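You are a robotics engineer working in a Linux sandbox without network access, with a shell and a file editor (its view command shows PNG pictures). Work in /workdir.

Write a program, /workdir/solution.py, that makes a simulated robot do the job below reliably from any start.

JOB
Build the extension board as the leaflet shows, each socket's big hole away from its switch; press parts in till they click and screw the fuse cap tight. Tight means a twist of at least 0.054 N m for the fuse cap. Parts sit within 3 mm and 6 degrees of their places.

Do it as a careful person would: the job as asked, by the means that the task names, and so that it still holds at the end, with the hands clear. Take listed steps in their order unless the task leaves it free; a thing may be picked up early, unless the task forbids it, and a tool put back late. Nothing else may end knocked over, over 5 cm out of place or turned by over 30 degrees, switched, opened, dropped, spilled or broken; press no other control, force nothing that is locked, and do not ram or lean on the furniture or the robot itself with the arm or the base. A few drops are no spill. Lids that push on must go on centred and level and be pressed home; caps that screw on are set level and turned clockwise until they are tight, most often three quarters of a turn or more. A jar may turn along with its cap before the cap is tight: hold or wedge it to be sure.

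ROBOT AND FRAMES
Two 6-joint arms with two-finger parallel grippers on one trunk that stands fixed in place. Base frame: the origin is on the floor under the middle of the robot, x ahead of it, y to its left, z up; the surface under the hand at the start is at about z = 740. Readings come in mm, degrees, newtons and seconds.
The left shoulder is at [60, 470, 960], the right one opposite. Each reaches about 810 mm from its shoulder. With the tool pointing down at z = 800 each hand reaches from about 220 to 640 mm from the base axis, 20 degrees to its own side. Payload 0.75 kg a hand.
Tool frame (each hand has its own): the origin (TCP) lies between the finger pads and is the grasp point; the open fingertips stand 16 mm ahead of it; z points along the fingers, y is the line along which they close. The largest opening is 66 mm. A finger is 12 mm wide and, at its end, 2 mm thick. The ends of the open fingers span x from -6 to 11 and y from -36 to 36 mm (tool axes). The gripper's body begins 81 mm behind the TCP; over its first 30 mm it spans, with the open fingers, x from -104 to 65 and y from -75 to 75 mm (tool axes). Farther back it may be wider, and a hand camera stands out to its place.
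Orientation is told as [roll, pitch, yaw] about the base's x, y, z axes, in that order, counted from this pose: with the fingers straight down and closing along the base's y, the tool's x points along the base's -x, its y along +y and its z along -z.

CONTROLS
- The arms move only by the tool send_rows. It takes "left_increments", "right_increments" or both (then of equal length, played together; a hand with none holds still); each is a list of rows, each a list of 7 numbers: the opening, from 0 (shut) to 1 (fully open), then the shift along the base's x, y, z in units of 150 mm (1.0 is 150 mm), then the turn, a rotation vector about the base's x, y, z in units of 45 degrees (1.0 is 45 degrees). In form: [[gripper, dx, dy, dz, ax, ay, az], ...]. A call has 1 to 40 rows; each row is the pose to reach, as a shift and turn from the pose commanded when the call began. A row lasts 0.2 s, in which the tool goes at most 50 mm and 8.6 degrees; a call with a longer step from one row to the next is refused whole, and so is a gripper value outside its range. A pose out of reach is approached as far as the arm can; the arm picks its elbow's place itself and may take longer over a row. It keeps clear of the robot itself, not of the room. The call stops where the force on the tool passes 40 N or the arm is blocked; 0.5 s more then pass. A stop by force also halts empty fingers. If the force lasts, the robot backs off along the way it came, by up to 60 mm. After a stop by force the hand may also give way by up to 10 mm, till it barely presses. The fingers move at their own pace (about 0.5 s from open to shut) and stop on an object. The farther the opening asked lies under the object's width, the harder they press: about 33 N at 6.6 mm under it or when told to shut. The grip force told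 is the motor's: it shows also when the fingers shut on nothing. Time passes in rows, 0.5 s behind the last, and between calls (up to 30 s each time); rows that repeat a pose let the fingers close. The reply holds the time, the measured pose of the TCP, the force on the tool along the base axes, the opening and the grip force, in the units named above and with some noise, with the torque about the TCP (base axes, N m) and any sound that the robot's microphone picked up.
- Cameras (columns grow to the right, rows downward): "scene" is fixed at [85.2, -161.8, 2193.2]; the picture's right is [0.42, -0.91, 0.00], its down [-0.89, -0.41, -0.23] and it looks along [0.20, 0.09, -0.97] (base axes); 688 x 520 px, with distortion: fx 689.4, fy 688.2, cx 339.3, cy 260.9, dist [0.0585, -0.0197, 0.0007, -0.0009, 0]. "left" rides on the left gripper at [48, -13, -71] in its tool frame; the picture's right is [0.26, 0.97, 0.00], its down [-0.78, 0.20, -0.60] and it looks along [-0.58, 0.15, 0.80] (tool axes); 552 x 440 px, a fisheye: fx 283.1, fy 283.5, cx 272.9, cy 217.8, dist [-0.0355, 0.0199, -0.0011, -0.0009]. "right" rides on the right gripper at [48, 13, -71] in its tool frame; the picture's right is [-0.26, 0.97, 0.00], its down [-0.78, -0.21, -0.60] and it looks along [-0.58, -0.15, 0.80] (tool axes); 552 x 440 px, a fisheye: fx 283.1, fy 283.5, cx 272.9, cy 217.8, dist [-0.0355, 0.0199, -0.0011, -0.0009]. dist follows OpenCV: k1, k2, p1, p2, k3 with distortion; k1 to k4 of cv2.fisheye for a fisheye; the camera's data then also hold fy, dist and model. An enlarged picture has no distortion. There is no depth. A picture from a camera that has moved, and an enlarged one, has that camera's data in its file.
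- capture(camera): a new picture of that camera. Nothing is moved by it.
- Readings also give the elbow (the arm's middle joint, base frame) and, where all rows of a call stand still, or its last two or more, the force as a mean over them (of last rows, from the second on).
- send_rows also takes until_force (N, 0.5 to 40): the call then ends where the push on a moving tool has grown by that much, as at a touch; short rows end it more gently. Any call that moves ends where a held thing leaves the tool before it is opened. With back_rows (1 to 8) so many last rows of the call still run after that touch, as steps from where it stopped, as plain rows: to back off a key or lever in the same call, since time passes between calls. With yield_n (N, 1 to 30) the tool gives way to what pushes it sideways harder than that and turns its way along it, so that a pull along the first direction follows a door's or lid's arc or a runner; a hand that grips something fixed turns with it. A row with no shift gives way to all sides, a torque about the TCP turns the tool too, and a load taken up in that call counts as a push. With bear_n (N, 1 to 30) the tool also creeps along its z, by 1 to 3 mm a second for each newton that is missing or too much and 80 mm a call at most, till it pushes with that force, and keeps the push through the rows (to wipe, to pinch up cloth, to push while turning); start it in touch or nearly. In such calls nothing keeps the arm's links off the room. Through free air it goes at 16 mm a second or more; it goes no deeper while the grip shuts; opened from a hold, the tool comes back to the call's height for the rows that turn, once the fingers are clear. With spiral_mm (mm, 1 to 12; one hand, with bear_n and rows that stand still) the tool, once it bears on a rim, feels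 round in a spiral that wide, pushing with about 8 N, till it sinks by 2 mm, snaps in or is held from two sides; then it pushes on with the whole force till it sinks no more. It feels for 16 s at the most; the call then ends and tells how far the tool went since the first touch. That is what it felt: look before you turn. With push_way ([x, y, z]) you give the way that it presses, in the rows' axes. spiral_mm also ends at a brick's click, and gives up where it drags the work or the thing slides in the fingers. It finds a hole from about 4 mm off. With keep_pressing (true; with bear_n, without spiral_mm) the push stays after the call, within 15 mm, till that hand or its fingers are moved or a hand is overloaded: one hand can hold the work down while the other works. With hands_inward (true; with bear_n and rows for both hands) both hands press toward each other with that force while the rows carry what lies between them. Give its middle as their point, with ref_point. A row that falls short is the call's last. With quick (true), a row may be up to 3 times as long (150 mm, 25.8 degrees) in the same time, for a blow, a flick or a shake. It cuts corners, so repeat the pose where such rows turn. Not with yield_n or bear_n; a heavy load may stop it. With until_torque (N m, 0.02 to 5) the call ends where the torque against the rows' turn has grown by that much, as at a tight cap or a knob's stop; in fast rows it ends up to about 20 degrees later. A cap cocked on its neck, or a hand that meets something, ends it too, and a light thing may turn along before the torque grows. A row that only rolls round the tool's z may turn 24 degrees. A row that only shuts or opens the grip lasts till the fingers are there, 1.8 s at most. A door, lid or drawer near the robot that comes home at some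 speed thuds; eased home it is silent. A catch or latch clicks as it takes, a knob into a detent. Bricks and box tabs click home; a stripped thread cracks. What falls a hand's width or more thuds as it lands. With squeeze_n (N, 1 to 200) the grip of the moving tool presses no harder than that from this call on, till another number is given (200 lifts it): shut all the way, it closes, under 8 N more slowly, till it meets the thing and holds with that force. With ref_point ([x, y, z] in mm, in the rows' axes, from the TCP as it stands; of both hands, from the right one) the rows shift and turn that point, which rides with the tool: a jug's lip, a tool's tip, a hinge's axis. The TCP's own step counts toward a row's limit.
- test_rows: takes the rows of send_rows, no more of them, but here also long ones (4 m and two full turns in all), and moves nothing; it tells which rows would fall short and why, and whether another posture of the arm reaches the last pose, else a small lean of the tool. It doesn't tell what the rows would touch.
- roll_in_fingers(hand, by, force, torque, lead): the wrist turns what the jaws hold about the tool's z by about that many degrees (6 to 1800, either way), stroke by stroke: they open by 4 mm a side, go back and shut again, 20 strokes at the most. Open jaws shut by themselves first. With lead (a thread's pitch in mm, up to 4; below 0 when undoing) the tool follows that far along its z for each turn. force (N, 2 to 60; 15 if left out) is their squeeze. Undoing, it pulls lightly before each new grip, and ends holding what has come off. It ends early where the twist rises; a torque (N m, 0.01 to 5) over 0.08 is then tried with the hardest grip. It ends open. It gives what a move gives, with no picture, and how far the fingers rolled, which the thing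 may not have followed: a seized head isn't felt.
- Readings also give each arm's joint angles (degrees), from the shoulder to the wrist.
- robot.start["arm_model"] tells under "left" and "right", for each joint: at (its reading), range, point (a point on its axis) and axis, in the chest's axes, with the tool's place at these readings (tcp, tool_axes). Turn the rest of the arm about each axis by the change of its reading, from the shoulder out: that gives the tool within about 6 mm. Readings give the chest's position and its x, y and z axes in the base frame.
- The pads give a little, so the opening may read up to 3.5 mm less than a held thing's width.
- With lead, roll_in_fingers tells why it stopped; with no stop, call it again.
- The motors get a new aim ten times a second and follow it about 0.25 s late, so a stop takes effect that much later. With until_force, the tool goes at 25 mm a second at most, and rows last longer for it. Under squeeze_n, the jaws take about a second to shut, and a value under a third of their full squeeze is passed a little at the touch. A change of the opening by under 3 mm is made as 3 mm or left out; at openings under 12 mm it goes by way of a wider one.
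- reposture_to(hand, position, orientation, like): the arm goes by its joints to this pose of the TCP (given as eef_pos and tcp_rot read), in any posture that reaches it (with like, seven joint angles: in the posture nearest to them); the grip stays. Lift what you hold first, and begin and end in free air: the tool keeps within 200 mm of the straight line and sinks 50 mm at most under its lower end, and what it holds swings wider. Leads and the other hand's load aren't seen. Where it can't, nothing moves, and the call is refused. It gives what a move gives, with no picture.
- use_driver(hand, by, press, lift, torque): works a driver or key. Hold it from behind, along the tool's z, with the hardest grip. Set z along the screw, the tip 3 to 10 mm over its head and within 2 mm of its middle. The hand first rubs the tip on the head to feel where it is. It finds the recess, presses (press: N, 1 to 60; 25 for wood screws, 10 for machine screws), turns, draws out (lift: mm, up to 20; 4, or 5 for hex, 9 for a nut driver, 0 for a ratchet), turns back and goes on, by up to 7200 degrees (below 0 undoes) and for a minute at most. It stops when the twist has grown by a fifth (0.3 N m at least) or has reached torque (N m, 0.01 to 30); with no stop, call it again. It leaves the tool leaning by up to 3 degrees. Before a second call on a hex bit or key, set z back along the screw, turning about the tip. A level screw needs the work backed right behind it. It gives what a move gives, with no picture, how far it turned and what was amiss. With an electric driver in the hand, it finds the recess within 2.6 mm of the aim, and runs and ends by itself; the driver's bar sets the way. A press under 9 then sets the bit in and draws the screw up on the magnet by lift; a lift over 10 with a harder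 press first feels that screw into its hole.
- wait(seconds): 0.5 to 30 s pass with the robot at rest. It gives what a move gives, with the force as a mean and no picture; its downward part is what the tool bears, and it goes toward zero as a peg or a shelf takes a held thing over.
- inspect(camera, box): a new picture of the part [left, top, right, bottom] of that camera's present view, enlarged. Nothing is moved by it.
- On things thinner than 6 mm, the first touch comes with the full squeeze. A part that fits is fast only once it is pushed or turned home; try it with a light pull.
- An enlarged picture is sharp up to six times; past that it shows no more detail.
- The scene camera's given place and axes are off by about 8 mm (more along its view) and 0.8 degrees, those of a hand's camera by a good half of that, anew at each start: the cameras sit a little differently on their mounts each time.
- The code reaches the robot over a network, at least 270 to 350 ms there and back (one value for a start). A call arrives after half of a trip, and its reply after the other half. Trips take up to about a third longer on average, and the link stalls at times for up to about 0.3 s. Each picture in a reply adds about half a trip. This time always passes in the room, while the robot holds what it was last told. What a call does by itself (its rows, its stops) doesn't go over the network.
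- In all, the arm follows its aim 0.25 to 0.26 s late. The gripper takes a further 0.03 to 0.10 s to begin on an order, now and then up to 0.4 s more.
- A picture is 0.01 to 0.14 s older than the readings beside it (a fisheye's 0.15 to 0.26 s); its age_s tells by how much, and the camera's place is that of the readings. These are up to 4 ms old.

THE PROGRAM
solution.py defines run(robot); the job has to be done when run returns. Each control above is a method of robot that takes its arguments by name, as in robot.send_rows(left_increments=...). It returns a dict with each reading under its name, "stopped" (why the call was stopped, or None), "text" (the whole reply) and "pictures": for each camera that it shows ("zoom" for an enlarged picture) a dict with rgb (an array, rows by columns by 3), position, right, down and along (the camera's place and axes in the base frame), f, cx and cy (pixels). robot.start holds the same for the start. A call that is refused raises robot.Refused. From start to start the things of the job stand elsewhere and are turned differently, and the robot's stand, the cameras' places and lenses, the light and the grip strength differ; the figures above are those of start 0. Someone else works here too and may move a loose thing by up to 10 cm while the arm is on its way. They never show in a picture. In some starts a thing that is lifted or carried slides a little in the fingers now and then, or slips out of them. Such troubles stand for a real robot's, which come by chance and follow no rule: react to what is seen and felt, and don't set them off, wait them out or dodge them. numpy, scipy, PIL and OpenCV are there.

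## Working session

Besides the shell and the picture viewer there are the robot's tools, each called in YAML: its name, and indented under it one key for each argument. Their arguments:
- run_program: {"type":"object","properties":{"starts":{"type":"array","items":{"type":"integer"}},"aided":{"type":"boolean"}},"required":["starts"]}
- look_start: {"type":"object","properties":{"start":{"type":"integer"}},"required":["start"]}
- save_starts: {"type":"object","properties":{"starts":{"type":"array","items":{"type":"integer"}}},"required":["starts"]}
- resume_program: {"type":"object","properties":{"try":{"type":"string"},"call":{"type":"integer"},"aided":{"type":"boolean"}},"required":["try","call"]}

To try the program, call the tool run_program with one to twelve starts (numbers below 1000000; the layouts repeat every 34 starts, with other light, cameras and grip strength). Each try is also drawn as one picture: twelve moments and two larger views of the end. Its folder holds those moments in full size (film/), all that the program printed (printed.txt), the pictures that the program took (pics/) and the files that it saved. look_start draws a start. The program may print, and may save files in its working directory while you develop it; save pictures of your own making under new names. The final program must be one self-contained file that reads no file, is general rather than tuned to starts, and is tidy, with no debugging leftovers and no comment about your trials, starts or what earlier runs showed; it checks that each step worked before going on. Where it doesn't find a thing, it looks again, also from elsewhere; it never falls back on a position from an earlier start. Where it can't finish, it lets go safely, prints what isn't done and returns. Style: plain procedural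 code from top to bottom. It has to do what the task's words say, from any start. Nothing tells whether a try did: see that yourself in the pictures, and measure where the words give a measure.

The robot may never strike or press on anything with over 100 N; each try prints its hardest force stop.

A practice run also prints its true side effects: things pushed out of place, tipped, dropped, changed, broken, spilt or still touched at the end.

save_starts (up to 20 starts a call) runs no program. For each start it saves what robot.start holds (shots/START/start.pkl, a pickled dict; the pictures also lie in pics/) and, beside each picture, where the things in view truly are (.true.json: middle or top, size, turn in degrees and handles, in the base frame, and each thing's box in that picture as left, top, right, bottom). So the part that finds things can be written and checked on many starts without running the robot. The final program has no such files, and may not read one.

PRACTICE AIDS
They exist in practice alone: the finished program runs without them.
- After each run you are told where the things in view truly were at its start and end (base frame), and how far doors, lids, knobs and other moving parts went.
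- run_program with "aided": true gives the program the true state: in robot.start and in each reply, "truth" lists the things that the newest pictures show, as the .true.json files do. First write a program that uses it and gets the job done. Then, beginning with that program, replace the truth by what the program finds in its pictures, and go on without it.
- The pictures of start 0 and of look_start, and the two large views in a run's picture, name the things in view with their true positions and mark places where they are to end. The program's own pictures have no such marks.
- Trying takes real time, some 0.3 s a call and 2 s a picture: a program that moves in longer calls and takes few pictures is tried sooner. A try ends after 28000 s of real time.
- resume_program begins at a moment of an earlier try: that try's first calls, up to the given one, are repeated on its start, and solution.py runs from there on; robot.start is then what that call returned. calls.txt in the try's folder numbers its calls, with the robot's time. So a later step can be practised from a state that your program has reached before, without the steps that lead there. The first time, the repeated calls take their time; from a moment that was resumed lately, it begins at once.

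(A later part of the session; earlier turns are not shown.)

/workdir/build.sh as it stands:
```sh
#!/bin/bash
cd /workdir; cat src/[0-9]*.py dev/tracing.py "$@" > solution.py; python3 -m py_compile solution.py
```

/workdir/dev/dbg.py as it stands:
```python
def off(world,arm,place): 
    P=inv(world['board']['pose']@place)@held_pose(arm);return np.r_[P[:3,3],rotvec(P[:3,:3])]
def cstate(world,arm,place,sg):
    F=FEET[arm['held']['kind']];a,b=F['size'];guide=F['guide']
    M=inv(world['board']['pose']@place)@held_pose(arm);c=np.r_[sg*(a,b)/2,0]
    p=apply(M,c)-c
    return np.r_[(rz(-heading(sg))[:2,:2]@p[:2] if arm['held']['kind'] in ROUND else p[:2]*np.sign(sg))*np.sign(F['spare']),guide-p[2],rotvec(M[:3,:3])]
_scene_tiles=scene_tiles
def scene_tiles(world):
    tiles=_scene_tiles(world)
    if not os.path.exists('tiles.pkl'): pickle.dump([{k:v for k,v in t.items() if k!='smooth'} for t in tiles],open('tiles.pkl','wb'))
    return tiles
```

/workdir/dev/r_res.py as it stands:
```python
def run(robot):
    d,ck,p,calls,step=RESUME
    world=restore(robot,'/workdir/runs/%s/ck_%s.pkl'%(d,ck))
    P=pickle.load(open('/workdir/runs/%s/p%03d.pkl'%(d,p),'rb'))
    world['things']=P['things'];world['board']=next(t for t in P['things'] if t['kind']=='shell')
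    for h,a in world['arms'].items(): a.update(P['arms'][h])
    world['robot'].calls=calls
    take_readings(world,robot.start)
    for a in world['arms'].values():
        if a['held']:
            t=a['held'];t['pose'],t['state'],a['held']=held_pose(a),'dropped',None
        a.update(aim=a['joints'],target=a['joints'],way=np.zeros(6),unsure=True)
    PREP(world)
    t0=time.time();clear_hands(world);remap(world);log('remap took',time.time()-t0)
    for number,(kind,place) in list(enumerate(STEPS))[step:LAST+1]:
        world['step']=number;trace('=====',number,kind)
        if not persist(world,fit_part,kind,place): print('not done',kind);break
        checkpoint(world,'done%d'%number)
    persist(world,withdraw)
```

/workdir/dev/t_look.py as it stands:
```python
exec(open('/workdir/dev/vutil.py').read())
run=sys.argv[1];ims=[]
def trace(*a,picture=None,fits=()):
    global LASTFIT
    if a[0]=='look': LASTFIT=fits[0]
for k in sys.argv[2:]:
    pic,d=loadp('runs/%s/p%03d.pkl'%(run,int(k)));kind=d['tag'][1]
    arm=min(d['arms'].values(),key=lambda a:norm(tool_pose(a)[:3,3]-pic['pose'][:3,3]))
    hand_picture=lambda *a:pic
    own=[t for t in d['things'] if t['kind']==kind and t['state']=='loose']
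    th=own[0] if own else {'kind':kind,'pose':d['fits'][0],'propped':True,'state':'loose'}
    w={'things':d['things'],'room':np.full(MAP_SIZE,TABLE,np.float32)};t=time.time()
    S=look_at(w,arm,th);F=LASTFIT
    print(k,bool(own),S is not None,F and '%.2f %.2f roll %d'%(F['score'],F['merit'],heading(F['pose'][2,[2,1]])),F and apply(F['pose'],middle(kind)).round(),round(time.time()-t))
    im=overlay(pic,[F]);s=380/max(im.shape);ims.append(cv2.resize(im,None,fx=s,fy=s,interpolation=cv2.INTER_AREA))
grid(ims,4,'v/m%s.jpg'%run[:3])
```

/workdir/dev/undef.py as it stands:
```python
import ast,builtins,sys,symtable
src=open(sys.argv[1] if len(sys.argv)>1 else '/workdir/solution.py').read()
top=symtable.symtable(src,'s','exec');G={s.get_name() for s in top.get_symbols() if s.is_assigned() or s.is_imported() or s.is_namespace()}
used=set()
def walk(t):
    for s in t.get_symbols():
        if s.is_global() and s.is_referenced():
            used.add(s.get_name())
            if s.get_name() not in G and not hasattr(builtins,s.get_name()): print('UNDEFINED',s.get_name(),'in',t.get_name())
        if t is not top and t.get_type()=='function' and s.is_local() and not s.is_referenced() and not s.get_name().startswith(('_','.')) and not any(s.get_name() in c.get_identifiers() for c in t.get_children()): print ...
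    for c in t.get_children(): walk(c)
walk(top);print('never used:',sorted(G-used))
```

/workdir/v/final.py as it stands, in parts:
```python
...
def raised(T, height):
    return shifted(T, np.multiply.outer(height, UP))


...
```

```bash
cd /workdir && sed -n '/===== 18/,$p' runs/065_start51/log.txt | grep -E "look cap|Setback|round|found|plan" | sed -E 's/ +/ /g' | cut -c1-130 | head -20; N=$(sed -n '/===== 18/,$p' runs/065_start51/log.txt | grep "look cap" | sed 's/.*#//' | tr '\n' ' '); python3 dev/t_look.py 065_start51 $N
```

```text
[866] plan cap left True 0.0 22.3 32 [329.95 12.41 740. ] [473.43 287.39 797.82] tilts [0, 0] 
[868] look cap 0.84 [-3.27 -0.74 -0.27 -0.02 0.05 -0.89] #222
Setback: the cap isn't at its place.
[912] look cap 0.27 [-1.43 0.44 -0.29 -5.9 -4.2 8.05] #232
[912] found {'cap': 1} [('cap', array([235., 565.]), (0.74))] #233
[914] look cap 0.26 [-2.4 -5.72 -0.1 -0.1 0.09 0.66] #234
[914] found {'cap': 1} [('cap', array([246., 516.]), (0.71))] #235
[916] look cap 0.28 [-1.58 1.85 -0.06 -0.01 -0.19 0.33] #236
[916] found {'cap': 1} [('cap', array([222., 101.]), (0.75))] #237
[918] look cap 0.32 [-16.69 -2.62 0. 0.03 0.03 -11.37] #238
[918] found {'cap': 1} [('cap', array([195., 532.]), (0.66))] #239
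[920] look cap 0.18 [22.17 3.43 0.59 0.01 -0.01 0.29] #240
[922] found {'cap': 1} [('cap', array([434., 270.]), (0.64))] #241
[924] look cap 0.38 [ 1.22 5.77 0.26 -0.05 0.05 1.89] #242
[924] found {'cap': 1} [('cap', array([441., 155.]), (0.61))] #243
[926] look cap 0.46 [16.79 -4.61 0.23 0.02 0.01 -1.11] #244
[926] found {'cap': 1} [('cap', array([455., 132.]), (0.8))] #245
[928] look cap 0.33 [-1.42 -1.42 0.1 -0.02 -0.15 1.26] #246
[928] found {'cap': 1} [('cap', array([438., 200.]), (0.62))] #247
[930] look cap 0.29 [ 1.24 1.49 0.1 -0.03 0.29 1.07] #248
222 True True 0.94 0.89 roll 0 [327.  12. 752.] 0
232 False False None None 1
234 False False 0.26 0.25 roll 0 [232. 559. 751.] 0
236 False False 0.41 0.41 roll -169 [234. 513. 751.] 0
238 False False 0.39 0.39 roll 15 [210.  84. 751.] 0
240 False False None None 0
242 False False 0.37 0.34 roll 67 [435. 288. 752.] 0
244 False False None None 0
246 False False 0.44 0.43 roll 171 [443. 129. 752.] 0
248 False False 0.32 0.31 roll 73 [439. 216. 751.] 0
250 False False None None 0
251 True False None None 0
252 False False None None 0
253 True False None None 0
254 True False None None 0
255 True False None None 0
257 False False 0.43 0.42 roll 15 [233. 535. 752.] 0
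259 False False 0.25 0.23 roll -4 [233. 558. 752.] 0
261 False False 0.32 0.28 roll 32 [217. 516. 751.] 0
263 False False 0.29 0.28 roll -12 [207.  87. 752.] 0
265 False False None None 0
266 True False None None 0
267 True False None None 0
268 True False None None 0
269 True False None None 0
270 True False None None 0
271 True False None None 0
272 True False None None 0
```

View /workdir/v/m065.jpg

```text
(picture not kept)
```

```bash
cd /workdir && grep -E "seat cap" runs/065_start51/log.txt | sed -E 's/ +/ /g; s/\[array.*\]//' | cut -c1-130; ls runs/065_start51/ck_above18.pkl; cat > dev/which.py <<'EOF'
RESUME=('065_start51','above18',231,899,18);LAST=18
def PREP(world):
    for t in world['things']:
        if t['kind']=='cap': t.update(state='gone',pose=raised(t['pose'],8),propped=True)
EOF
./build.sh dev/dbg.py dev/which.py dev/r_res.py
```

```text
[899] seat cap [0.25 0.28]  #231
runs/065_start51/ck_above18.pkl
```

resume_program:
  try: "065_start51"
  call: 899

```text
start 51: the program ran to its end; ended at 2294 s after 123 calls; force stops 0; side effects: none; picture: runs/073_start51/film.png
truly, at the start (base frame, mm): board shell middle [503.0, 178.0, 757.0], turned -90.0 degrees; earth rail middle [441.0, 541.0, 748.0], turned -97.0 degrees; neutral rail middle [372.0, 463.0, 748.0], turned -98.0 degrees; live rail middle [286.0, 486.0, 748.0], turned -96.0 degrees; cartridge fuse middle [614.0, 150.0, 760.0], turned -89.0 degrees; surge guard middle [657.0, 66.0, 748.0], turned 29.0 degrees; grid frame middle [632.0, 537.0, 746.0], turned -18.0 degrees; socket module middle [565.0, 389.0, 754.0], turned 172.0 degrees; switch module middle [514.0, -314.0, 751.0], turned -28.0 degrees; socket module middle [448.0, 372.0, 754.0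], turned 73.0 degrees; switch module middle [404.0, 68.0, 751.0], turned -160.0 degrees; socket module middle [325.0, 137.0, 754.0], turned -44.0 degrees; switch module middle [457.0, -186.0, 751.0], turned -12.0 degrees; socket module middle [372.0, -187.0, 754.0], turned 153.0 degrees; switch module middle [310.0, -126.0, 751.0], turned 16.0 degrees; charging module middle [367.0, -75.0, 751.0], turned -143.0 degrees
truly, at the end (base frame, mm): board shell middle [509.0, 175.0, 757.0], turned -88.0 degrees; earth rail middle [537.0, 156.0, 754.0], turned 92.0 degrees; neutral rail middle [510.0, 155.0, 754.0], turned -88.0 degrees; live rail middle [483.0, 154.0, 754.0], turned -88.0 degrees; surge guard middle [505.0, 283.0, 754.0], turned 93.0 degrees; grid frame middle [509.0, 175.0, 775.0], turned -88.0 degrees; socket module middle [535.0, 128.0, 778.0], turned -87.0 degrees; switch module middle [477.0, 230.0, 778.0], turned -89.0 degrees; socket module middle [533.0, 180.0, 778.0], turned -88.0 degrees; switch module middle [481.0, 126.0, 778.0], turned 91.0 degrees; socket module middle [531.0, 232.0, 778.0], turned -88.0 degrees; switch module middle [479.0, 178.0, 778.0], turned -88.0 degrees; socket module middle [538.0, 76.0, 778.0], turned -88.0 degrees; switch module middle [484.0, 74.0, 778.0], turned 92.0 degrees; charging module middle [529.0, 282.0, 778.0], turned 92.0 degrees; pilot lamp middle [476.0, 260.0, 779.0], turned 140.0 degrees
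```

```bash
cd /workdir && sed -E 's/ +/ /g; s/\[array.*\]//' runs/073_start51/log.txt | grep -vE "stage|corners|above|dipped|\] board|at grasp" | cut -c1-140 | head -60
```

```text
[913] look cap None None #1
[913] found {'cap': 1} [('cap', array([610., 345.]), (0.92))] #2
[915] look cap 0.97 [ 2.78 1.71 -0.92 0.02 -0.15 1.02] #3
[915] bore 0.09 
remap took 26.312714338302612
[915] ===== 18 cap 
[915] plan cap left False 14.9 22.3 32 [613.18 346.61 762.38] [351.33 381.51 751.22] tilts [40, 50] 
[917] look cap 0.63 [-0.2 0.09 0.19 0.2 0.16 1.93] #4
[917] bore 0.1 
[921] shut 20.4 22.3 [ 1.07 -0.09 0.51 0.05 -0.08 0.12] [-7.9 0.3 2.1] 
[923] in hand cap [0.29 0.74 0.69] [-0.39 0.23 -0. 0.58 -0.53 0.24] #5
[925] in hand cap [0.91 0.86 0.8 ] [-0.39 0.23 -0. 0.58 -0.53 0.24] #6
[927] put down [ 2.05 1.18 -0.04 -0.06 -0.35 0.21] [-5.8 1.2 13.4] 
[930] plan cap left False 6.8 22.3 32 [351.33 381.51 751.22] [329.16 138.69 740. ] tilts [40, 50] 
[932] look cap 0.93 [ 2.58 2.74 0.23 -1.69 -0.49 -0.21] #7
[935] shut 20.4 22.3 [ 1.86 -1.58 -0.5 -0.3 -0.38 0.03] [-4. 3. 4.4] 
[937] in hand cap [0.57 0.92 0.85] [-0.4 -0.71 0.35 1.06 -0.76 -1.4 ] #8
[939] in hand cap [0.64 0.62 0.62] [-0.4 -0.71 0.35 1.06 -0.76 -1.4 ] #9
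[941] put down [ 3.11 -1.72 0.96 -0.25 -0.35 0.24] [-6.3 3.8 7.9] 
[944] plan cap left True 0.0 22.3 32 [329.16 138.69 740. ] [473.78 287.63 797.57] tilts [0, 0] 
[946] look cap 0.94 [ 3.26 -2.59 -0.3 -0.32 0.18 1.97] #10
[946] bore 1.01 
[949] shut 19.2 22.3 [ 1.01 0.39 -0.31 0.07 -0.27 0.05] [ 0.5 -1.7 8. ] 
[951] in hand cap [0.77 0.83 0.83] [-0.05 -0.2 -0.09 0.65 0.62 -0.02] #11
[953] in hand cap [0.92 0.87 0.83] [-0.05 -0.2 -0.09 0.65 0.62 -0.02] #12
[955] in hand cap [0.72 0.72 0.62] [-0.04 0.17 -0.25 0.23 -0.35 0.32] #14
[965] in hand cap [0.8 0.76 0.64] [-0.04 0.17 -0.25 0.23 -0.35 0.32] #16
[965] in? 4.9 [ 0.24 0.4 4.87 0.07 0.33 -0.68] 
[965] TRIES cap 1 
[967] stroke 96.0 154.23242335616624 [ 0.32 -0.58 0.23] [0.04, 0.09, -0.01] [-1.2 0.5 1.1] 19.8 
[975] seat cap [0.9 0.84]  #19
[979] stroke 304.0 147.63093889549836 [-0.48 -0.12 -0.93] [0.0, 0.16, 0.05] [-0.4 0.2 4.8] 20.1 
[985] seat cap [0.91 0.89]  #21
[989] stroke 312.0 155.3979901293681 [-0.91 -0.01 -1.62] [0.05, 0.17, 0.0] [ 1.3 -1. 2.1] 21.3 
[995] seat cap [0.97 0.98]  #23
[999] ROBOT send_rows stopped in row 26 (left hand): the torque grew by the amount asked; the commanded pose is now the measured one
[999] stroke 304.0 26.451675234942243 [-0.32 -0.88 -0.97] [0.11, 0.17, -0.12] [ 0.8 -0.1 -0.1] 21.3 
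[1007] seat cap [0.96 0.66]  #25
[1011] ROBOT send_rows stopped in row 3 (left hand): the torque grew by the amount asked; the commanded pose is now the measured one
[1011] stroke 312.0 -153.44941373158795 [0.24 0.11 0.38] [0.04, -0.03, -0.14] [-0.9 0.6 0.7] 21.3 
[1019] seat cap [0.98 0.66]  #27
CHECKPOINT done18 1019
```

```bash
cd /workdir; ls; cat build.sh; cat dev/strip.py; wc -l src/*
```

```text
__pycache__
build.sh
dev
mont.py
pics
runs
shots
solution.py
src
src_049
src_bak_061
src_bak_064
src_bak_066
src_bak_070
src_old
start0
v
#!/bin/bash
cd /workdir; cat src/[0-9]*.py dev/tracing.py "$@" > solution.py; python3 -m py_compile solution.py
"""Makes the final solution.py out of src/."""
import glob,re,sys
t=''.join(open(f).read().rstrip('\n')+'\n\n\n' for f in sorted(glob.glob('/workdir/src/[0-9]*.py'))).rstrip('\n')+'\n'
t='\n'.join(l for l in t.split('\n') if not re.match(r'\s*(if not attempt: )?(trace|checkpoint)\(',l))
def sub(a,b):
    global t
    assert t.count(a)==1,(a,t.count(a));t=t.replace(a,b)
sub('    robot = Counted(robot)\n','')
sub('    TRACE["world"] = world\n','')
sub('        world["step"] = number\n','')
sub('''    build(world, 0)


def build(world, first):
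    for number, (kind, place) in list(enumerate(STEPS))[first:]:''','''    for number, (kind, place) in enumerate(STEPS):''')
sub(', "merit": merit}','}')
t=re.sub(r'\n{4,}','\n\n\n',t)
assert not re.search(r'trace|checkpoint|TRACE|Counted|cstate',t)
open(sys.argv[1] if len(sys.argv)>1 else '/workdir/solution.py','w').write(t)
compile(t,'solution.py','exec')
print(len(t.split('\n')),'lines')
   128 src/00_base.py
    88 src/10_shapes.py
   106 src/15_parts.py
   288 src/20_vision.py
   141 src/30_arms.py
   106 src/40_looking.py
   235 src/45_finding.py
    95 src/50_clearance.py
   184 src/55_moving.py
    70 src/60_calibrating.py
   238 src/65_planning.py
   179 src/70_surveying.py
   230 src/75_handling.py
   299 src/80_inserting.py
    58 src/85_screwing.py
   123 src/90_main.py
  2568 total
```

```bash
cd /workdir; cp -r src src_bak_073; python3 dev/strip.py; awk 'length>120' solution.py; python3 dev/undef.py; sed -n 1,620p solution.py
```

```text
2534 lines
unused x in lathe
unused y in lathe
unused diameter in lathe
unused T in placed
unused seen in refine
unused world in enlarge
unused ys in enlarge
unused side in fence_off
unused rests in find_things
unused spacing in frame_points
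unused spacing in finger_points
unused without in relief
unused stations in resample
unused T in sensitivity
unused maps in options
unused inserting in options
unused tools in options
unused openings in options
unused but in board_model
unused kind in things_of
unused states in things_of
unused yaws in search_round
unused thing in neighbours
unused reach in neighbours
unused doubt in best_fit
unused enough in look_in_hand
unused corner in tilted_poses
unused tried in best_corner
unused guide in work_in
unused maps in press_with_fingertips
unused attempt in insert
never used: ['_', 'grasps_of', 'rail_faces', 'run']
"""Builds the extension board with two arms.

Every part is found by fitting a small solid model to enlarged pictures. The scene camera
gives the map of the table; the hand cameras guide each grasp and each insertion.
Lengths are in mm, angles in degrees, and poses are 4 x 4 matrices in the base frame.
"""
import contextlib
import itertools

import cv2
import numpy as np
from scipy.linalg import block_diag
from scipy.optimize import linprog
from scipy.spatial.transform import Rotation

cv2.setNumThreads(1)

DEG = np.pi / 180
TABLE = 740.0
HANDS = ("left", "right")
UP = np.array([0.0, 0.0, 1.0])


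class Setback(Exception):
    """Something didn't go as planned: the hands are cleared and the table is looked over afresh."""


# ---------------------------------------------------------------- poses

def rot(vector):
    """Rotation matrix of a rotation vector in degrees."""
    return cv2.Rodrigues(np.asarray(vector, float) * DEG)[0]


def rotvec(R):
    return Rotation.from_matrix(R).as_rotvec() / DEG


def turn(axis, angle):
    """Rotation about one axis. Like the functions below it, it also takes whole arrays."""
    angle = np.asarray(angle) * DEG
    R = np.zeros((*angle.shape, 3, 3))
    i, j = (axis + 1) % 3, (axis + 2) % 3
    R[..., axis, axis] = 1
    R[..., i, i] = R[..., j, j] = np.cos(angle)
    R[..., j, i] = np.sin(angle)
    R[..., i, j] = -R[..., j, i]
    return R


def rx(angle):
    return turn(0, angle)


def ry(angle):
    return turn(1, angle)


def rz(angle):
    return turn(2, angle)


def pose(R=np.eye(3), p=(0, 0, 0)):
    T = np.zeros((*np.broadcast_shapes(R.shape[:-2], np.shape(p)[:-1]), 4, 4))
    T[..., :3, :3], T[..., :3, 3], T[..., 3, 3] = R, p, 1
    return T


def at(x, y, z, yaw=0.0):
    return pose(rz(yaw), (x, y, z))


def inv(T):
    R = T[..., :3, :3].swapaxes(-1, -2)
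    return pose(R, -(R @ T[..., :3, 3:])[..., 0])


def apply(T, points):
    return np.asarray(points, float) @ T[..., :3, :3].swapaxes(-1, -2) + (T[:, None, :3, 3] if T.ndim > 2 else T[:3, 3])


def shifted(T, shift):
    return pose(T[..., :3, :3], T[..., :3, 3] + shift)


def raised(T, height):
    return shifted(T, np.multiply.outer(height, UP))


def nudged(T, twist):
    """T shifted by twist[:3] and turned about its own origin by twist[3:], in base axes."""
    return pose(rot(twist[3:]) @ T[:3, :3], T[:3, 3] + twist[:3])


def twist_to(A, B):
    """The twist that nudges A onto B."""
    return np.r_[B[:3, 3] - A[:3, 3], rotvec(B[:3, :3] @ A[:3, :3].T)]


def norm(vector):
    return float(np.linalg.norm(vector))


def angle_between(a, b):
    return np.arctan2(norm(np.cross(a, b)), np.dot(a, b)) / DEG


def wrap(angle):
    return (angle + 180) % 360 - 180


def heading(vector):
    vector = np.asarray(vector)
    return np.arctan2(vector[..., 1], vector[..., 0]) / DEG


def lever(offset):
    """Carries a twist about one point over to a point that lies at this offset from it."""
    L = np.eye(6)
    L[:3, 3:] = np.cross(np.eye(3), offset).T * DEG
    return L


def spread(shift, turn):
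    """Covariance of a pose from the standard deviations of its shift and its turn."""
    return np.diag(np.r_[np.broadcast_to(shift, 3), np.broadcast_to(turn, 3)] ** 2.0)


# ---------------------------------------------------------------- solid models

NEAR = 12.0
COLOURS = {name: np.array(rgb, float) for name, rgb in {
    "table": (125, 125, 123), "shaded table": (103, 103, 102), "white": (210, 205, 195), "ivory": (185, 181, 168),
    "floor": (156, 152, 140), "shade": (68, 67, 63), "clip": (165, 160, 147), "grey": (135, 135, 135),
    "dark": (45, 46, 46), "black": (28, 28, 28), "steel": (170, 168, 165), "red": (175, 45, 36),
    "rocker": (155, 48, 42), "green": (52, 140, 65), "blue": (58, 110, 180), "orange": (195, 108, 38),
    "brass": (120, 92, 28), "wood": (146, 108, 66)}.items()}
OPPONENT = np.array([[0.58, 1.0, 0.6], [0.58, -1.0, 0.6], [0.58, 0.0, -1.2]], np.float32)


def rectangle(length, width, x=0.0, y=0.0, radius=0.0):
    corners = []
    for k, (sx, sy) in enumerate(((1, 1), (-1, 1), (-1, -1), (1, -1))):
        for angle in np.linspace(0, 90, 4 if radius > 2 else 2) if radius else (0,):
            corners.append((x + sx * (length / 2 - radius) + radius * np.cos((90 * k + angle) * DEG),
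                            y + sy * (width / 2 - radius) + radius * np.sin((90 * k + angle) * DEG)))
    return np.array(corners)


def circle(diameter, x=0.0, y=0.0):
    angles = np.arange(24) * 15 * DEG
    return np.c_[np.cos(angles), np.sin(angles)] * diameter * 0.503 + (x, y)


def level(outline, z):
    return np.c_[outline, np.full(len(outline), z)]


def patch(outline, z, colour):
    """A printed mark: one face that looks upward. A face is (rings, colour, starts a surface)."""
    return [([level(outline, z + 0.1)], colour, True)]


def walls(low, high, colour):
    """The faces between two rings; those that meet at a slight angle make one surface."""
    faces = []
    for k in range(len(low)):
        j = (k + 1) % len(low)
        corner = angle_between(low[k] - low[k - 1], low[j] - low[k]) > 35
        faces.append(([np.array([low[k], low[j], high[j], high[k]])], colour, corner or k == 0))
    return faces


def prism(outline, bottom, top, colour, holes=()):
    rings = [outline] + [hole[::-1] for hole in holes]
    faces = [([level(ring, top) for ring in rings], colour, True),
             ([level(ring[::-1], bottom) for ring in rings], colour, True)]
    for ring in rings:
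        faces += walls(level(ring, bottom), level(ring, top), colour)
    return faces


def lathe(profile, x=0.0, y=0.0):
    """A round part from (diameter, height, colour of the face that ends there), going up its outside."""
    rings = [level(circle(diameter, x, y), z) for diameter, z, _ in profile]
    faces = [([rings[0][::-1]], profile[0][2], True), ([rings[-1]], profile[-1][2], True)]
    for low, high, (diameter, z, colour) in zip(rings, rings[1:], profile[1:]):
        if low[0, 2] == z:
            faces.append(([low, high[::-1]] if low[0, 0] > high[0, 0] else [high[::-1], low], colour, True))
        else:
            faces += walls(low, high, colour)
    return faces


def placed(faces, T):
    return [([apply(T, ring) for ring in rings], colour, new) for rings, colour, new in faces]


def solid(faces):
    """Packs faces into the arrays that are drawn."""
    points, slices, normals, count = [], [], [], 0
    for rings, _, _ in faces:
        normal = np.cross(rings[0], np.roll(rings[0], -1, 0)).sum(0)
        normals.append(normal / norm(normal))
        slices.append([])
        for ring in rings:
            slices[-1].append(slice(count, count + len(ring)))
            points.append(ring)
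            count += len(ring)
    return {"points": np.vstack(points), "rings": slices, "normals": np.array(normals),
            "starts": np.array([rings[0].start for rings in slices]),
            "colours": np.array([COLOURS[colour] for _, colour, _ in faces]),
            "shiny": np.array([colour == "steel" for _, colour, _ in faces]),
            "surfaces": np.cumsum([new for _, _, new in faces]) - 1}


# ---------------------------------------------------------------- the parts
# The board's frame has its origin under the middle of the shell, x along its length away from the
# surge guard and y toward the sockets. Each part's frame has its origin under its middle.

COLUMNS = (-56, -4, 48, 100)
RAIL_PLACES = {"live rail": (-27, "red"), "neutral rail": (0, "dark"), "earth rail": (27, "green")}
SHELL_WALL = prism(rectangle(268, 112, radius=4.8), 0, 34, "ivory", [rectangle(260.3, 104.3)])


def shell_faces():
    faces = SHELL_WALL + prism(rectangle(260.8, 104.8), 0.5, 6, "floor")
    for y, colour in RAIL_PLACES.values():
        faces += patch(rectangle(168, 12, 20, y), 6, colour)
        for end in (1, -1):
            faces += prism(rectangle(3, 18.5, 20 + end * 102, y), 6, 13, "clip")
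            for side in (1, -1):
                faces += prism(rectangle(14, 2.8, 20 + end * 93.7, y + side * 8), 6, 13, "clip")
    faces += prism(rectangle(30.7, 46.5, -108), 6, 11.6, "clip", [rectangle(25, 41, -108)])
    return faces + patch(rectangle(22, 36, -108), 6, "orange")


def rail_faces(colour):
    faces = prism(rectangle(200, 12), 0, 3.5, colour) + prism(rectangle(196, 7.7), 3.5, 15.3, colour)
    faces += patch(rectangle(188, 2.2), 15.3, "brass")
    for k in range(4):
        faces += prism(rectangle(9, 5.4, (k - 1.5) * 52), 15.3, 16, "brass")
    return faces


def plate_holes(socket, switch, charger, holder, lamp):
    holes = [rectangle(*charger, -106, 24), circle(holder, -113, -30), circle(lamp, -86, -30)]
    for x in COLUMNS:
        holes += [rectangle(*socket, x, 24), rectangle(*switch, x, -30)]
    return holes


def module_faces(body, head, colour):
    """The edges are slightly rounded, so the boxes are drawn a trifle smaller than they are."""
    return (prism(rectangle(*np.subtract(body, 0.4)), 0.1, 16, "dark")
            + prism(rectangle(*np.subtract(head, 0.2), radius=1.1), 16, 27.9, colour))


def charger_faces():
    faces = module_faces((18, 40), (22, 45), "grey")
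    for y in (9.5, -9.5):
        faces += patch(rectangle(7, 13.6, 0, y), 27.9, "white") + patch(rectangle(5.4, 12, 0, y), 28, "black")
    return faces


def cap_faces():
    """Its chamfer makes one surface with its side: of the two edges, only that of the top shows well."""
    faces = lathe([(22.3, 0, "dark"), (22.3, 22.3, "dark"), (20.4, 23.3, "dark")])
    return faces[:3] + [(rings, colour, False) for rings, colour, _ in faces[3:]]


FUSE_IN_BLOCK = at(55, 0, 4)


def block_faces():
    return prism(rectangle(159.8, 35.8, radius=1.5), 0, 16, "wood",
                 [circle(11.4, -55), circle(15.2, 0), circle(8.3, 55)])


# Sections of a finger in the tool's frame: z, its span in x, and its span outward from the pad.
FINGER = np.array([(16, -2.2, 7.8, 0, 1.7), (-14, -13.4, 13.5, 3.1, 15.6), (-35, -30, 26, 4, 25),
                   (-80, -33, 28, 4, 30)])


def finger_faces(opening):
    """The two fingers in the tool's frame, a little larger than they are."""
    faces = []
    for side in (1, -1):
        rings = []
        for z, x0, x1, y0, y1 in FINGER + (1, -1.2, 1.2, -0.8, 1):
            low, high = sorted((side * (opening / 2 + y0), side * (opening / 2 + y1)))
            rings.append(np.array([(x1, high, z), (x0, high, z), (x0, low, z), (x1, low, z)]))
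        faces += [([rings[0]], "black", True)]
        for end, root in zip(rings, rings[1:]):
            faces += walls(root, end, "black")
    return faces


FACES = {
    "shell": shell_faces(),
    **{name: rail_faces(colour) for name, (_, colour) in RAIL_PLACES.items()},
    "surge guard": prism(rectangle(23.8, 39.8, radius=1.2), 0.1, 15.9, "orange"),
    "frame": prism(rectangle(268, 112, radius=4.5), 5, 11, "dark",
                   plate_holes((37, 41), (19, 26), (19, 41), 15, 11)),
    "charger": charger_faces(),
    "socket": module_faces((36, 40), (44, 45), "white") + patch(circle(8.3, 0, 11.7), 27.9, "black")
    + patch(circle(5.9, 9.5, -10.5), 27.9, "black") + patch(circle(5.9, -9.5, -10.5), 27.9, "black"),
    "switch": module_faces((18, 25), (22, 30), "white") + prism(rectangle(15.8, 23.8), 27.9, 28.9, "rocker"),
    "holder": lathe([(11.6, 0, "dark"), (14, 1.2, "dark"), (14, 16, "dark"), (19.6, 16, "dark"), (19.6, 28, "dark"),
                     (12.1, 28, "dark"), (12.1, 36, "brass")]) + patch(circle(7), 36, "black"),
    "lamp": lathe([(8.2, 0, "dark"), (10, 1, "dark"), (10, 16, "dark"), (14, 16, "green"), (14, 28.4, "green"),
                   (11.1, 30, "green")]),
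    "cover": prism(rectangle(268, 112, radius=4.8), 0, 10, "blue",
                   plate_holes((45.4, 46.4), (23.4, 31.4), (23.4, 46.4), 21, 15)),
    "fuse": lathe([(4.8, 0, "steel"), (6, 0.6, "steel"), (6, 7, "steel"), (5.8, 7.1, "white"), (5.8, 24.9, "white"),
                   (6, 25, "steel"), (6, 31.4, "steel"), (4.8, 32, "steel")]),
    "cap": cap_faces(),
    "block": block_faces(),
}
MODELS = {name: solid(faces) for name, faces in FACES.items()}


# ---------------------------------------------------------------- drawing and fitting models

def project(picture, points):
    """Pixels and depths of points in the base frame."""
    X = apply(inv(picture["pose"]), points)
    depth = np.maximum(X[..., 2], 1e-3)
    return picture["f"] * X[..., :2] / depth[..., None] + picture["centre"], X[..., 2]


def clip_near(ring):
    """The part of a polygon (camera frame) that lies in front of the camera."""
    ahead = ring[:, 2] > NEAR
    if ahead.all() or not ahead.any():
        return ring[ahead]
    kept = []
    for a, b in zip(ring, np.roll(ring, -1, 0)):
        if a[2] > NEAR:
            kept.append(a)
        if (a[2] > NEAR) != (b[2] > NEAR):
            kept.append(a + (b - a) * (NEAR - a[2]) / (b[2] - a[2]))
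    return np.array(kept)


def draw(picture, things, window):
    """Draws (model, pose) pairs: the inverse depth and the face number of each pixel.

    Also gives the colour, the thing and the surface of each face; face 0 is the background.
    """
    x0, y0, x1, y1 = window
    f, centre = picture["f"], picture["centre"] - (x0, y0)
    size = np.array([x1 - x0, y1 - y0])
    nearness = np.zeros(size[::-1], np.float32)
    faces = np.zeros(size[::-1], np.int32)
    ray_x, ray_y = ((np.arange(size[k], dtype=np.float32) - np.float32(centre[k])) / np.float32(f)
                    for k in (0, 1))
    colours, owners, surfaces = [COLOURS["shaded table"][None]], [[-1]], [[-1]]
    first = 1
    for number, (model, T) in enumerate(things):
        M = inv(picture["pose"]) @ T
        X = apply(M, model["points"])
        normals = model["normals"] @ M[:3, :3].T
        starts = model["starts"]
        offsets = np.sum(normals * X[starts], 1)
        pixels = f * X[:, :2] / np.maximum(X[:, 2:], NEAR) + centre
        low, high = np.minimum.reduceat(pixels, starts), np.maximum.reduceat(pixels, starts)
        cut = np.minimum.reduceat(X[:, 2], starts) <= NEAR
        shown = (offsets < -0.02) & (np.maximum.reduceat(X[:, 2], starts) > NEAR)
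        shown &= cut | ((high > 0).all(1) & (low < size).all(1))
        for k in np.flatnonzero(shown):
            if cut[k]:
                rings = [clip_near(X[ring]) for ring in model["rings"][k]]
                rings = [f * ring[:, :2] / ring[:, 2:] + centre for ring in rings if len(ring)]
                low[k], high[k] = rings[0].min(0), rings[0].max(0)
            else:
                rings = [pixels[ring] for ring in model["rings"][k]]
            left, top = max(int(low[k, 0]), 0), max(int(low[k, 1]), 0)
            right, bottom = min(int(high[k, 0]) + 2, size[0]), min(int(high[k, 1]) + 2, size[1])
            if right <= left or bottom <= top:
                continue
            mask = np.zeros((bottom - top, right - left), np.uint8)
            cv2.fillPoly(mask, [np.rint((ring - (left, top)) * 16).astype(np.int32) for ring in rings],
                         1, shift=4)
            a, b, c = (normals[k] / offsets[k]).astype(np.float32)
            plane = (a * ray_x[left:right] + c) + (b * ray_y[top:bottom, None])
            np.minimum(plane, np.float32(1 / max(X[model["rings"][k][0], 2].min(), NEAR)), out=plane)
            front = mask.view(bool) & (plane > nearness[top:bottom, left:right])
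            np.copyto(nearness[top:bottom, left:right], plane, where=front)
            np.copyto(faces[top:bottom, left:right], first + k, where=front)
        light = 0.47 + 0.53 * np.maximum(model["normals"] @ T[2, :3], -0.3)
        colours.append(model["colours"] * light[:, None])
        owners.append(np.full(len(starts), number))
        surfaces.append(model["surfaces"] + first)
        first += len(starts)
    return nearness, faces, np.vstack(colours), np.concatenate(owners), np.concatenate(surfaces)


def model_edges(picture, model, T, others=(), margin=0, count=500):
    """Points on the edges of a model that the picture should show, given what hides them.

    Gives the points (model frame), the edges' normals in the picture and the colours on the
    side that each normal points away from and toward.
    """
    height, width = picture["rgb"].shape[:2]
    pixels, depth = project(picture, apply(T, model["points"]))
    low, high = np.array([-margin, -margin]), np.array([width + margin, height + margin])
    if depth.min() > NEAR:
        low, high = np.maximum(low, pixels.min(0) - 8), np.minimum(high, pixels.max(0) + 8)
    if (high - low < 12).any() or depth.max() < NEAR:
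        return None
    window = (*low.astype(int), *high.astype(int))
    nearness, faces, colours, owners, surfaces = draw(picture, [(model, T), *others], window)
    surface = surfaces[faces]
    border = np.zeros(surface.shape, bool)
    border[:, :-1] = surface[:, 1:] != surface[:, :-1]
    across = np.zeros(surface.shape, bool)
    across[:-1] = surface[1:] != surface[:-1]
    border |= across
    border[:5], border[-5:], border[:, :5], border[:, -5:] = False, False, False, False
    v, u = np.nonzero(border)
    v2, u2 = v + across[v, u], u + ~across[v, u]
    second = nearness[v2, u2] > nearness[v, u]
    v, v2, u, u2 = (np.where(second, b, a) for a, b in ((v, v2), (v2, v), (u, u2), (u2, u)))
    own = np.flatnonzero(owners[faces[v, u]] == 0)
    rng = np.random.default_rng(0)
    own = rng.permutation(own)[:4 * count]
    if len(own) < 10:
        return None
    v, u, v2, u2 = v[own], u[own], v2[own], u2[own]
    dy, dx = (grid.ravel() for grid in np.mgrid[-4:5, -4:5])
    weights = np.exp(-(dx ** 2 + dy ** 2) / 10.0)
    patch = surface[v[:, None] + dy.clip(-3, 3), u[:, None] + dx.clip(-3, 3)]
    inner, outer = patch == surface[v, u][:, None], patch == surface[v2, u2][:, None]
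    normals = ((outer * 1.0 - inner) * weights) @ np.c_[dx, dy]
    length = np.linalg.norm(normals, axis=1)
    normals /= length[:, None] + 1e-9
    sides = []
    for way in (-2, 2):
        sides.append(faces[np.rint(v + way * normals[:, 1]).astype(int),
                           np.rint(u + way * normals[:, 0]).astype(int)])
    inside, outside = colours[sides[0]], colours[sides[1]]
    contrast = np.linalg.norm(outside - inside, axis=1) / np.linalg.norm(outside + inside + 30, axis=1)
    shiny = np.isin(sides, np.flatnonzero(model["shiny"]) + 1).any(0)
    keep = np.flatnonzero((length > 12) & ((contrast > 0.07) | shiny))
    if len(keep) < 10:
        return None
    direction = (heading(normals[keep]) // 20 % 9).astype(int)
    keep = keep[np.argsort(rng.random(len(keep)) * np.bincount(direction)[direction] ** 0.6)[:count]]
    rays = np.c_[(np.c_[u, v] + window[:2] - picture["centre"]) / picture["f"], np.ones(len(u))]
    points = apply(inv(T) @ picture["pose"], rays[keep] / nearness[v, u][keep, None])
    return {"points": points, "normals": normals[keep], "inside": inside[keep], "outside": outside[keep],
            "faint": contrast[keep] < 0.2, "shiny": shiny[keep]}


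def sample(image, pixels):
    pixels = pixels.astype(np.float32)
    return cv2.remap(image, pixels[..., 0], pixels[..., 1], cv2.INTER_LINEAR,
                     borderMode=cv2.BORDER_REPLICATE)


def edge_strength(before, after, edges):
    """How much a step in colour is like the expected one, from 0 to 1.

    Light can reverse a faint step, and shiny metal can show any colour.
    """
    expected = (edges["outside"] - edges["inside"]) @ OPPONENT
    expected /= np.linalg.norm(expected, axis=1, keepdims=True) + 1e-9
    step = (after - before) @ OPPONENT
    along = np.einsum("nkc,nc->nk", step, expected.astype(np.float32))
    along = np.maximum(along, along * np.float32(-0.6 * edges["faint"][:, None]))
    size = np.linalg.norm(step, axis=2) + 1e-3
    along[edges["shiny"]] = size[edges["shiny"]]
    relative = along * (along / size) ** 2 / ((before + after).mean(2) + 40)
    return relative / (relative + 0.06), along


def find_edges(picture, edges, pixels, reach):
    """The best matching edge along each normal: its offset in pixels and its strength."""
    steps = np.arange(-reach - 2, reach + 3)
    profile = sample(picture["smooth"], pixels[:, None] + edges["normals"][:, None] * steps[:, None])
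    strength, slope = edge_strength(profile[:, :-2], profile[:, 2:], edges)
    peak = (slope[:, 1:-1] >= slope[:, :-2]) & (slope[:, 1:-1] > slope[:, 2:])
    merit = strength[:, 1:-1] * peak * np.exp(-0.7 * (steps[2:-2] / reach) ** 2)
    best = merit.argmax(1)
    rows = np.arange(len(best))
    a, b, c = (slope[rows, best + k] for k in range(3))
    offset = best - reach + 0.5 * (a - c) / np.minimum(a - 2 * b + c, -1e-6)
    height, width = picture["rgb"].shape[:2]
    seen = ((pixels > 3) & (pixels < (width - 4, height - 4))).all(1) & (profile.sum(2).min(1) > 1)
    found = seen & (merit[rows, best] > 0.1)
    return np.where(found, offset, 99.0), np.where(found, strength[rows, best + 1], 0.0), seen


def pixel_motion(picture, T, points):
    """Pixels of model points, and how they move with a twist of the model."""
    arms = points @ T[:3, :3].T
    pixels, depth = project(picture, arms + T[:3, 3])
    axes = picture["pose"][:3, :3].T
    slopes = (pixels - picture["centre"]) / picture["f"]
    by_shift = (axes[:2] - slopes[:, :, None] * axes[2]) * (picture["f"] / depth)[:, None, None]
    return pixels, np.concatenate([by_shift, np.cross(arms[:, None], by_shift) * DEG], 2)


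def refine(picture, model, T, prior, covariance, others=(), reaches=(12, 6, 3)):
    """Moves a model onto its edges in the picture; the prior holds what they leave open.

    A seventh unknown lets the model swell by a tenth of a mm, so that a small part's size says
    little about its distance.
    """
    stiffness = np.linalg.inv(block_diag(covariance, 0.1 ** 2))
    for reach in reaches:
        edges = model_edges(picture, model, T, others)
        if edges is None:
            return None
        for cutoff in np.geomspace(reach + 1, reach / 2 + 0.5, 5):
            pixels, motion = pixel_motion(picture, T, edges["points"])
            offset, strength, seen = find_edges(picture, edges, pixels, reach)
            J = np.einsum("nk,nkj->nj", edges["normals"], motion)
            zoom, outward = np.linalg.norm(J[:, :3], axis=1), pixels - pixels.mean(0)
            J = np.c_[J, np.sum(edges["normals"] * outward, 1) * zoom / np.sqrt(outward.var(0).sum())]
            weight = strength * np.maximum(1 - (offset / cutoff) ** 2, 0) ** 2
            weight *= min(1, 60 / len(weight)) / ((0.2 * reach) ** 2 + (0.1 * zoom) ** 2)
            information = J.T @ (J * weight[:, None]) + stiffness
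            pull = J.T @ (weight * offset) + stiffness[:, :6] @ twist_to(T, prior)
            T = nudged(T, np.linalg.solve(information, pull)[:6])
    return {**judge(picture, edges, T), "covariance": np.linalg.inv(information)[:6, :6]}


def judge(picture, edges, T):
    """Scores a pose by the share of the model's edges that the picture shows right there."""
    pixels, depth = project(picture, apply(T, edges["points"]))
    offset, strength, seen = find_edges(picture, edges, pixels, 3)
    matched = (np.abs(offset) < np.hypot(1.4, 0.18 * picture["f"] / depth)) * np.minimum(strength / 0.35, 1)
    return {"pose": T, "score": matched.sum() / max(seen.sum(), 10), "edges": edges, "matched": matched, "seen": seen}


def colour_share(picture, model, T, others):
    """The share of the model's outline that the picture fills with about its lightness and its hue."""
    seen = picture["smooth"][::4, ::4]
    small = {"f": picture["f"] / 4, "centre": picture["centre"] / 4, "pose": picture["pose"]}
    _, faces, colours, owners, _ = draw(small, [(model, T), *others], (0, 0, *seen.shape[1::-1]))
    own = (owners[faces] == 0) & seen.any(2)
    error = np.log((seen[own] + 15) / (colours[faces[own]] + 15))
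    light = error.mean(1, keepdims=True)
    return np.sum((np.abs(light[:, 0]) < 0.8) & (np.linalg.norm(error - light, axis=1) < 0.5)) / max(own.sum(), 1)


def sifted(picture, model, fits, others):
    """The fits that have the model's colours, the best first. Edges that other things show anyway don't count."""
    _, faces, colours, _, _ = draw(picture, others, (0, 0, *picture["rgb"].shape[1::-1]))
    known, kept = colours[faces].astype(np.float32), []
    for fit in filter(None, fits):
        pixels, depth = project(picture, apply(fit["pose"], fit["edges"]["points"]))
        side = fit["edges"]["normals"] * (2.5 * picture["f"] / depth)[:, None]
        before, after = (sample(known, (pixels + way * side)[:, None]) for way in (-1, 1))
        new = fit["seen"] & (edge_strength(before, after, fit["edges"])[0][:, 0] < 0.4)
        score = min(fit["score"], 0.1 + fit["matched"][new].sum() / max(new.sum(), 20))
        share = colour_share(picture, model, fit["pose"], others)
        ends = fit["seen"] & (np.abs(fit["edges"]["points"][:, 0]) > 95)
        whole = (fit["matched"][ends].sum() + 10) / (ends.sum() + 10)
        kept += [{**fit, "score": score, "merit": score * share * np.sqrt(whole)}] if share > 0.5 else []
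    return sorted(kept, key=lambda fit: -fit["merit"])


def rough_poses(picture, model, prior, covariance, others=(), count=3):
    """Tries many poses out of the prior's spread and gives the few that match best."""
    edges = model_edges(picture, model, prior, others, margin=40, count=120)
    if edges is None:
        return []
    pixels, motion = pixel_motion(picture, prior, edges["points"])
    J = np.einsum("nk,nkj->nj", edges["normals"], motion)
    root = np.linalg.cholesky(covariance)
    _, sizes, axes = np.linalg.svd(J @ root / np.sqrt(len(J)), full_matrices=False)
    basis = root @ axes.T
    rng = np.random.default_rng(0)
    blur = float(np.clip(np.prod(np.maximum(sizes[:3], 3)) ** (1 / 3) / 2.5, 2.5, 12))
    tries = rng.normal(size=(2000, 6)) * np.where(sizes > blur, 1.25, 0.5)
    height, width = picture["rgb"].shape[:2]
    for _ in range(3):
        moved = pixels[:, None] + np.einsum("nkj,hj->nhk", motion @ basis, tries)
        side = edges["normals"][:, None] * blur
        strength = edge_strength(sample(picture["smooth"], moved - side),
                                 sample(picture["smooth"], moved + side), edges)[0]
        seen = ((moved > 0) & (moved < (width, height))).all(2)
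        merit = np.where(seen, strength, 0.2).mean(0) - 0.003 * (tries ** 2).sum(1)
        ranked = tries[np.argsort(-merit)]
        best = []
        while len(best) < 6 and len(ranked):
            best.append(ranked[0])
            ranked = ranked[np.linalg.norm((ranked - ranked[0]) * sizes, axis=1) > 1.5 * blur]
        jitter = rng.normal(size=(600, 6)) * np.minimum(0.7 * blur / (sizes + 1e-6), 0.7)
        jitter[:len(best)] = 0
        tries = np.resize(best, (600, 6)) + jitter
        blur = max(0.55 * blur, 2.0)
    return [nudged(prior, basis @ z) for z in best[:count]]


def locate(picture, model, prior, covariance, others=(), good=0.8, reaches=(12, 6, 3)):
    """The pose of a model in a picture, near the prior; None if it is not in view."""
    fits = []
    for T in rough_poses(picture, model, prior, covariance, others):
        fit = refine(picture, model, T, prior, covariance, others, reaches)
        if fit:
            fits.append(fit)
            if fit["score"] > good:
                break
    return max(fits, key=lambda fit: fit["score"], default=None)


# ---------------------------------------------------------------- the arms
# Joint angles are those that the motors read. An arm's calibration turns them into true poses.
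# The joints are soft, so a motor's aim has to lead the joint by its friction, sag and load.

SHOULDERS = {"left": np.array([60.0, 470.0, 960.0]), "right": np.array([60.0, -470.0, 960.0])}
CAMERA_PLACES = {"left": (48, -12.7, -71), "right": (48, 12.7, -71)}
UPPER_ARM = np.array([59.55, 0.0, 300.0])
FOREARM, WRIST = 300.0, 199.8
DOWN = np.diag([-1.0, 1.0, -1.0])
LOWEST = np.array([-165.0, -25.0, 20.0, -130.0, 16.0, -166.0])
```

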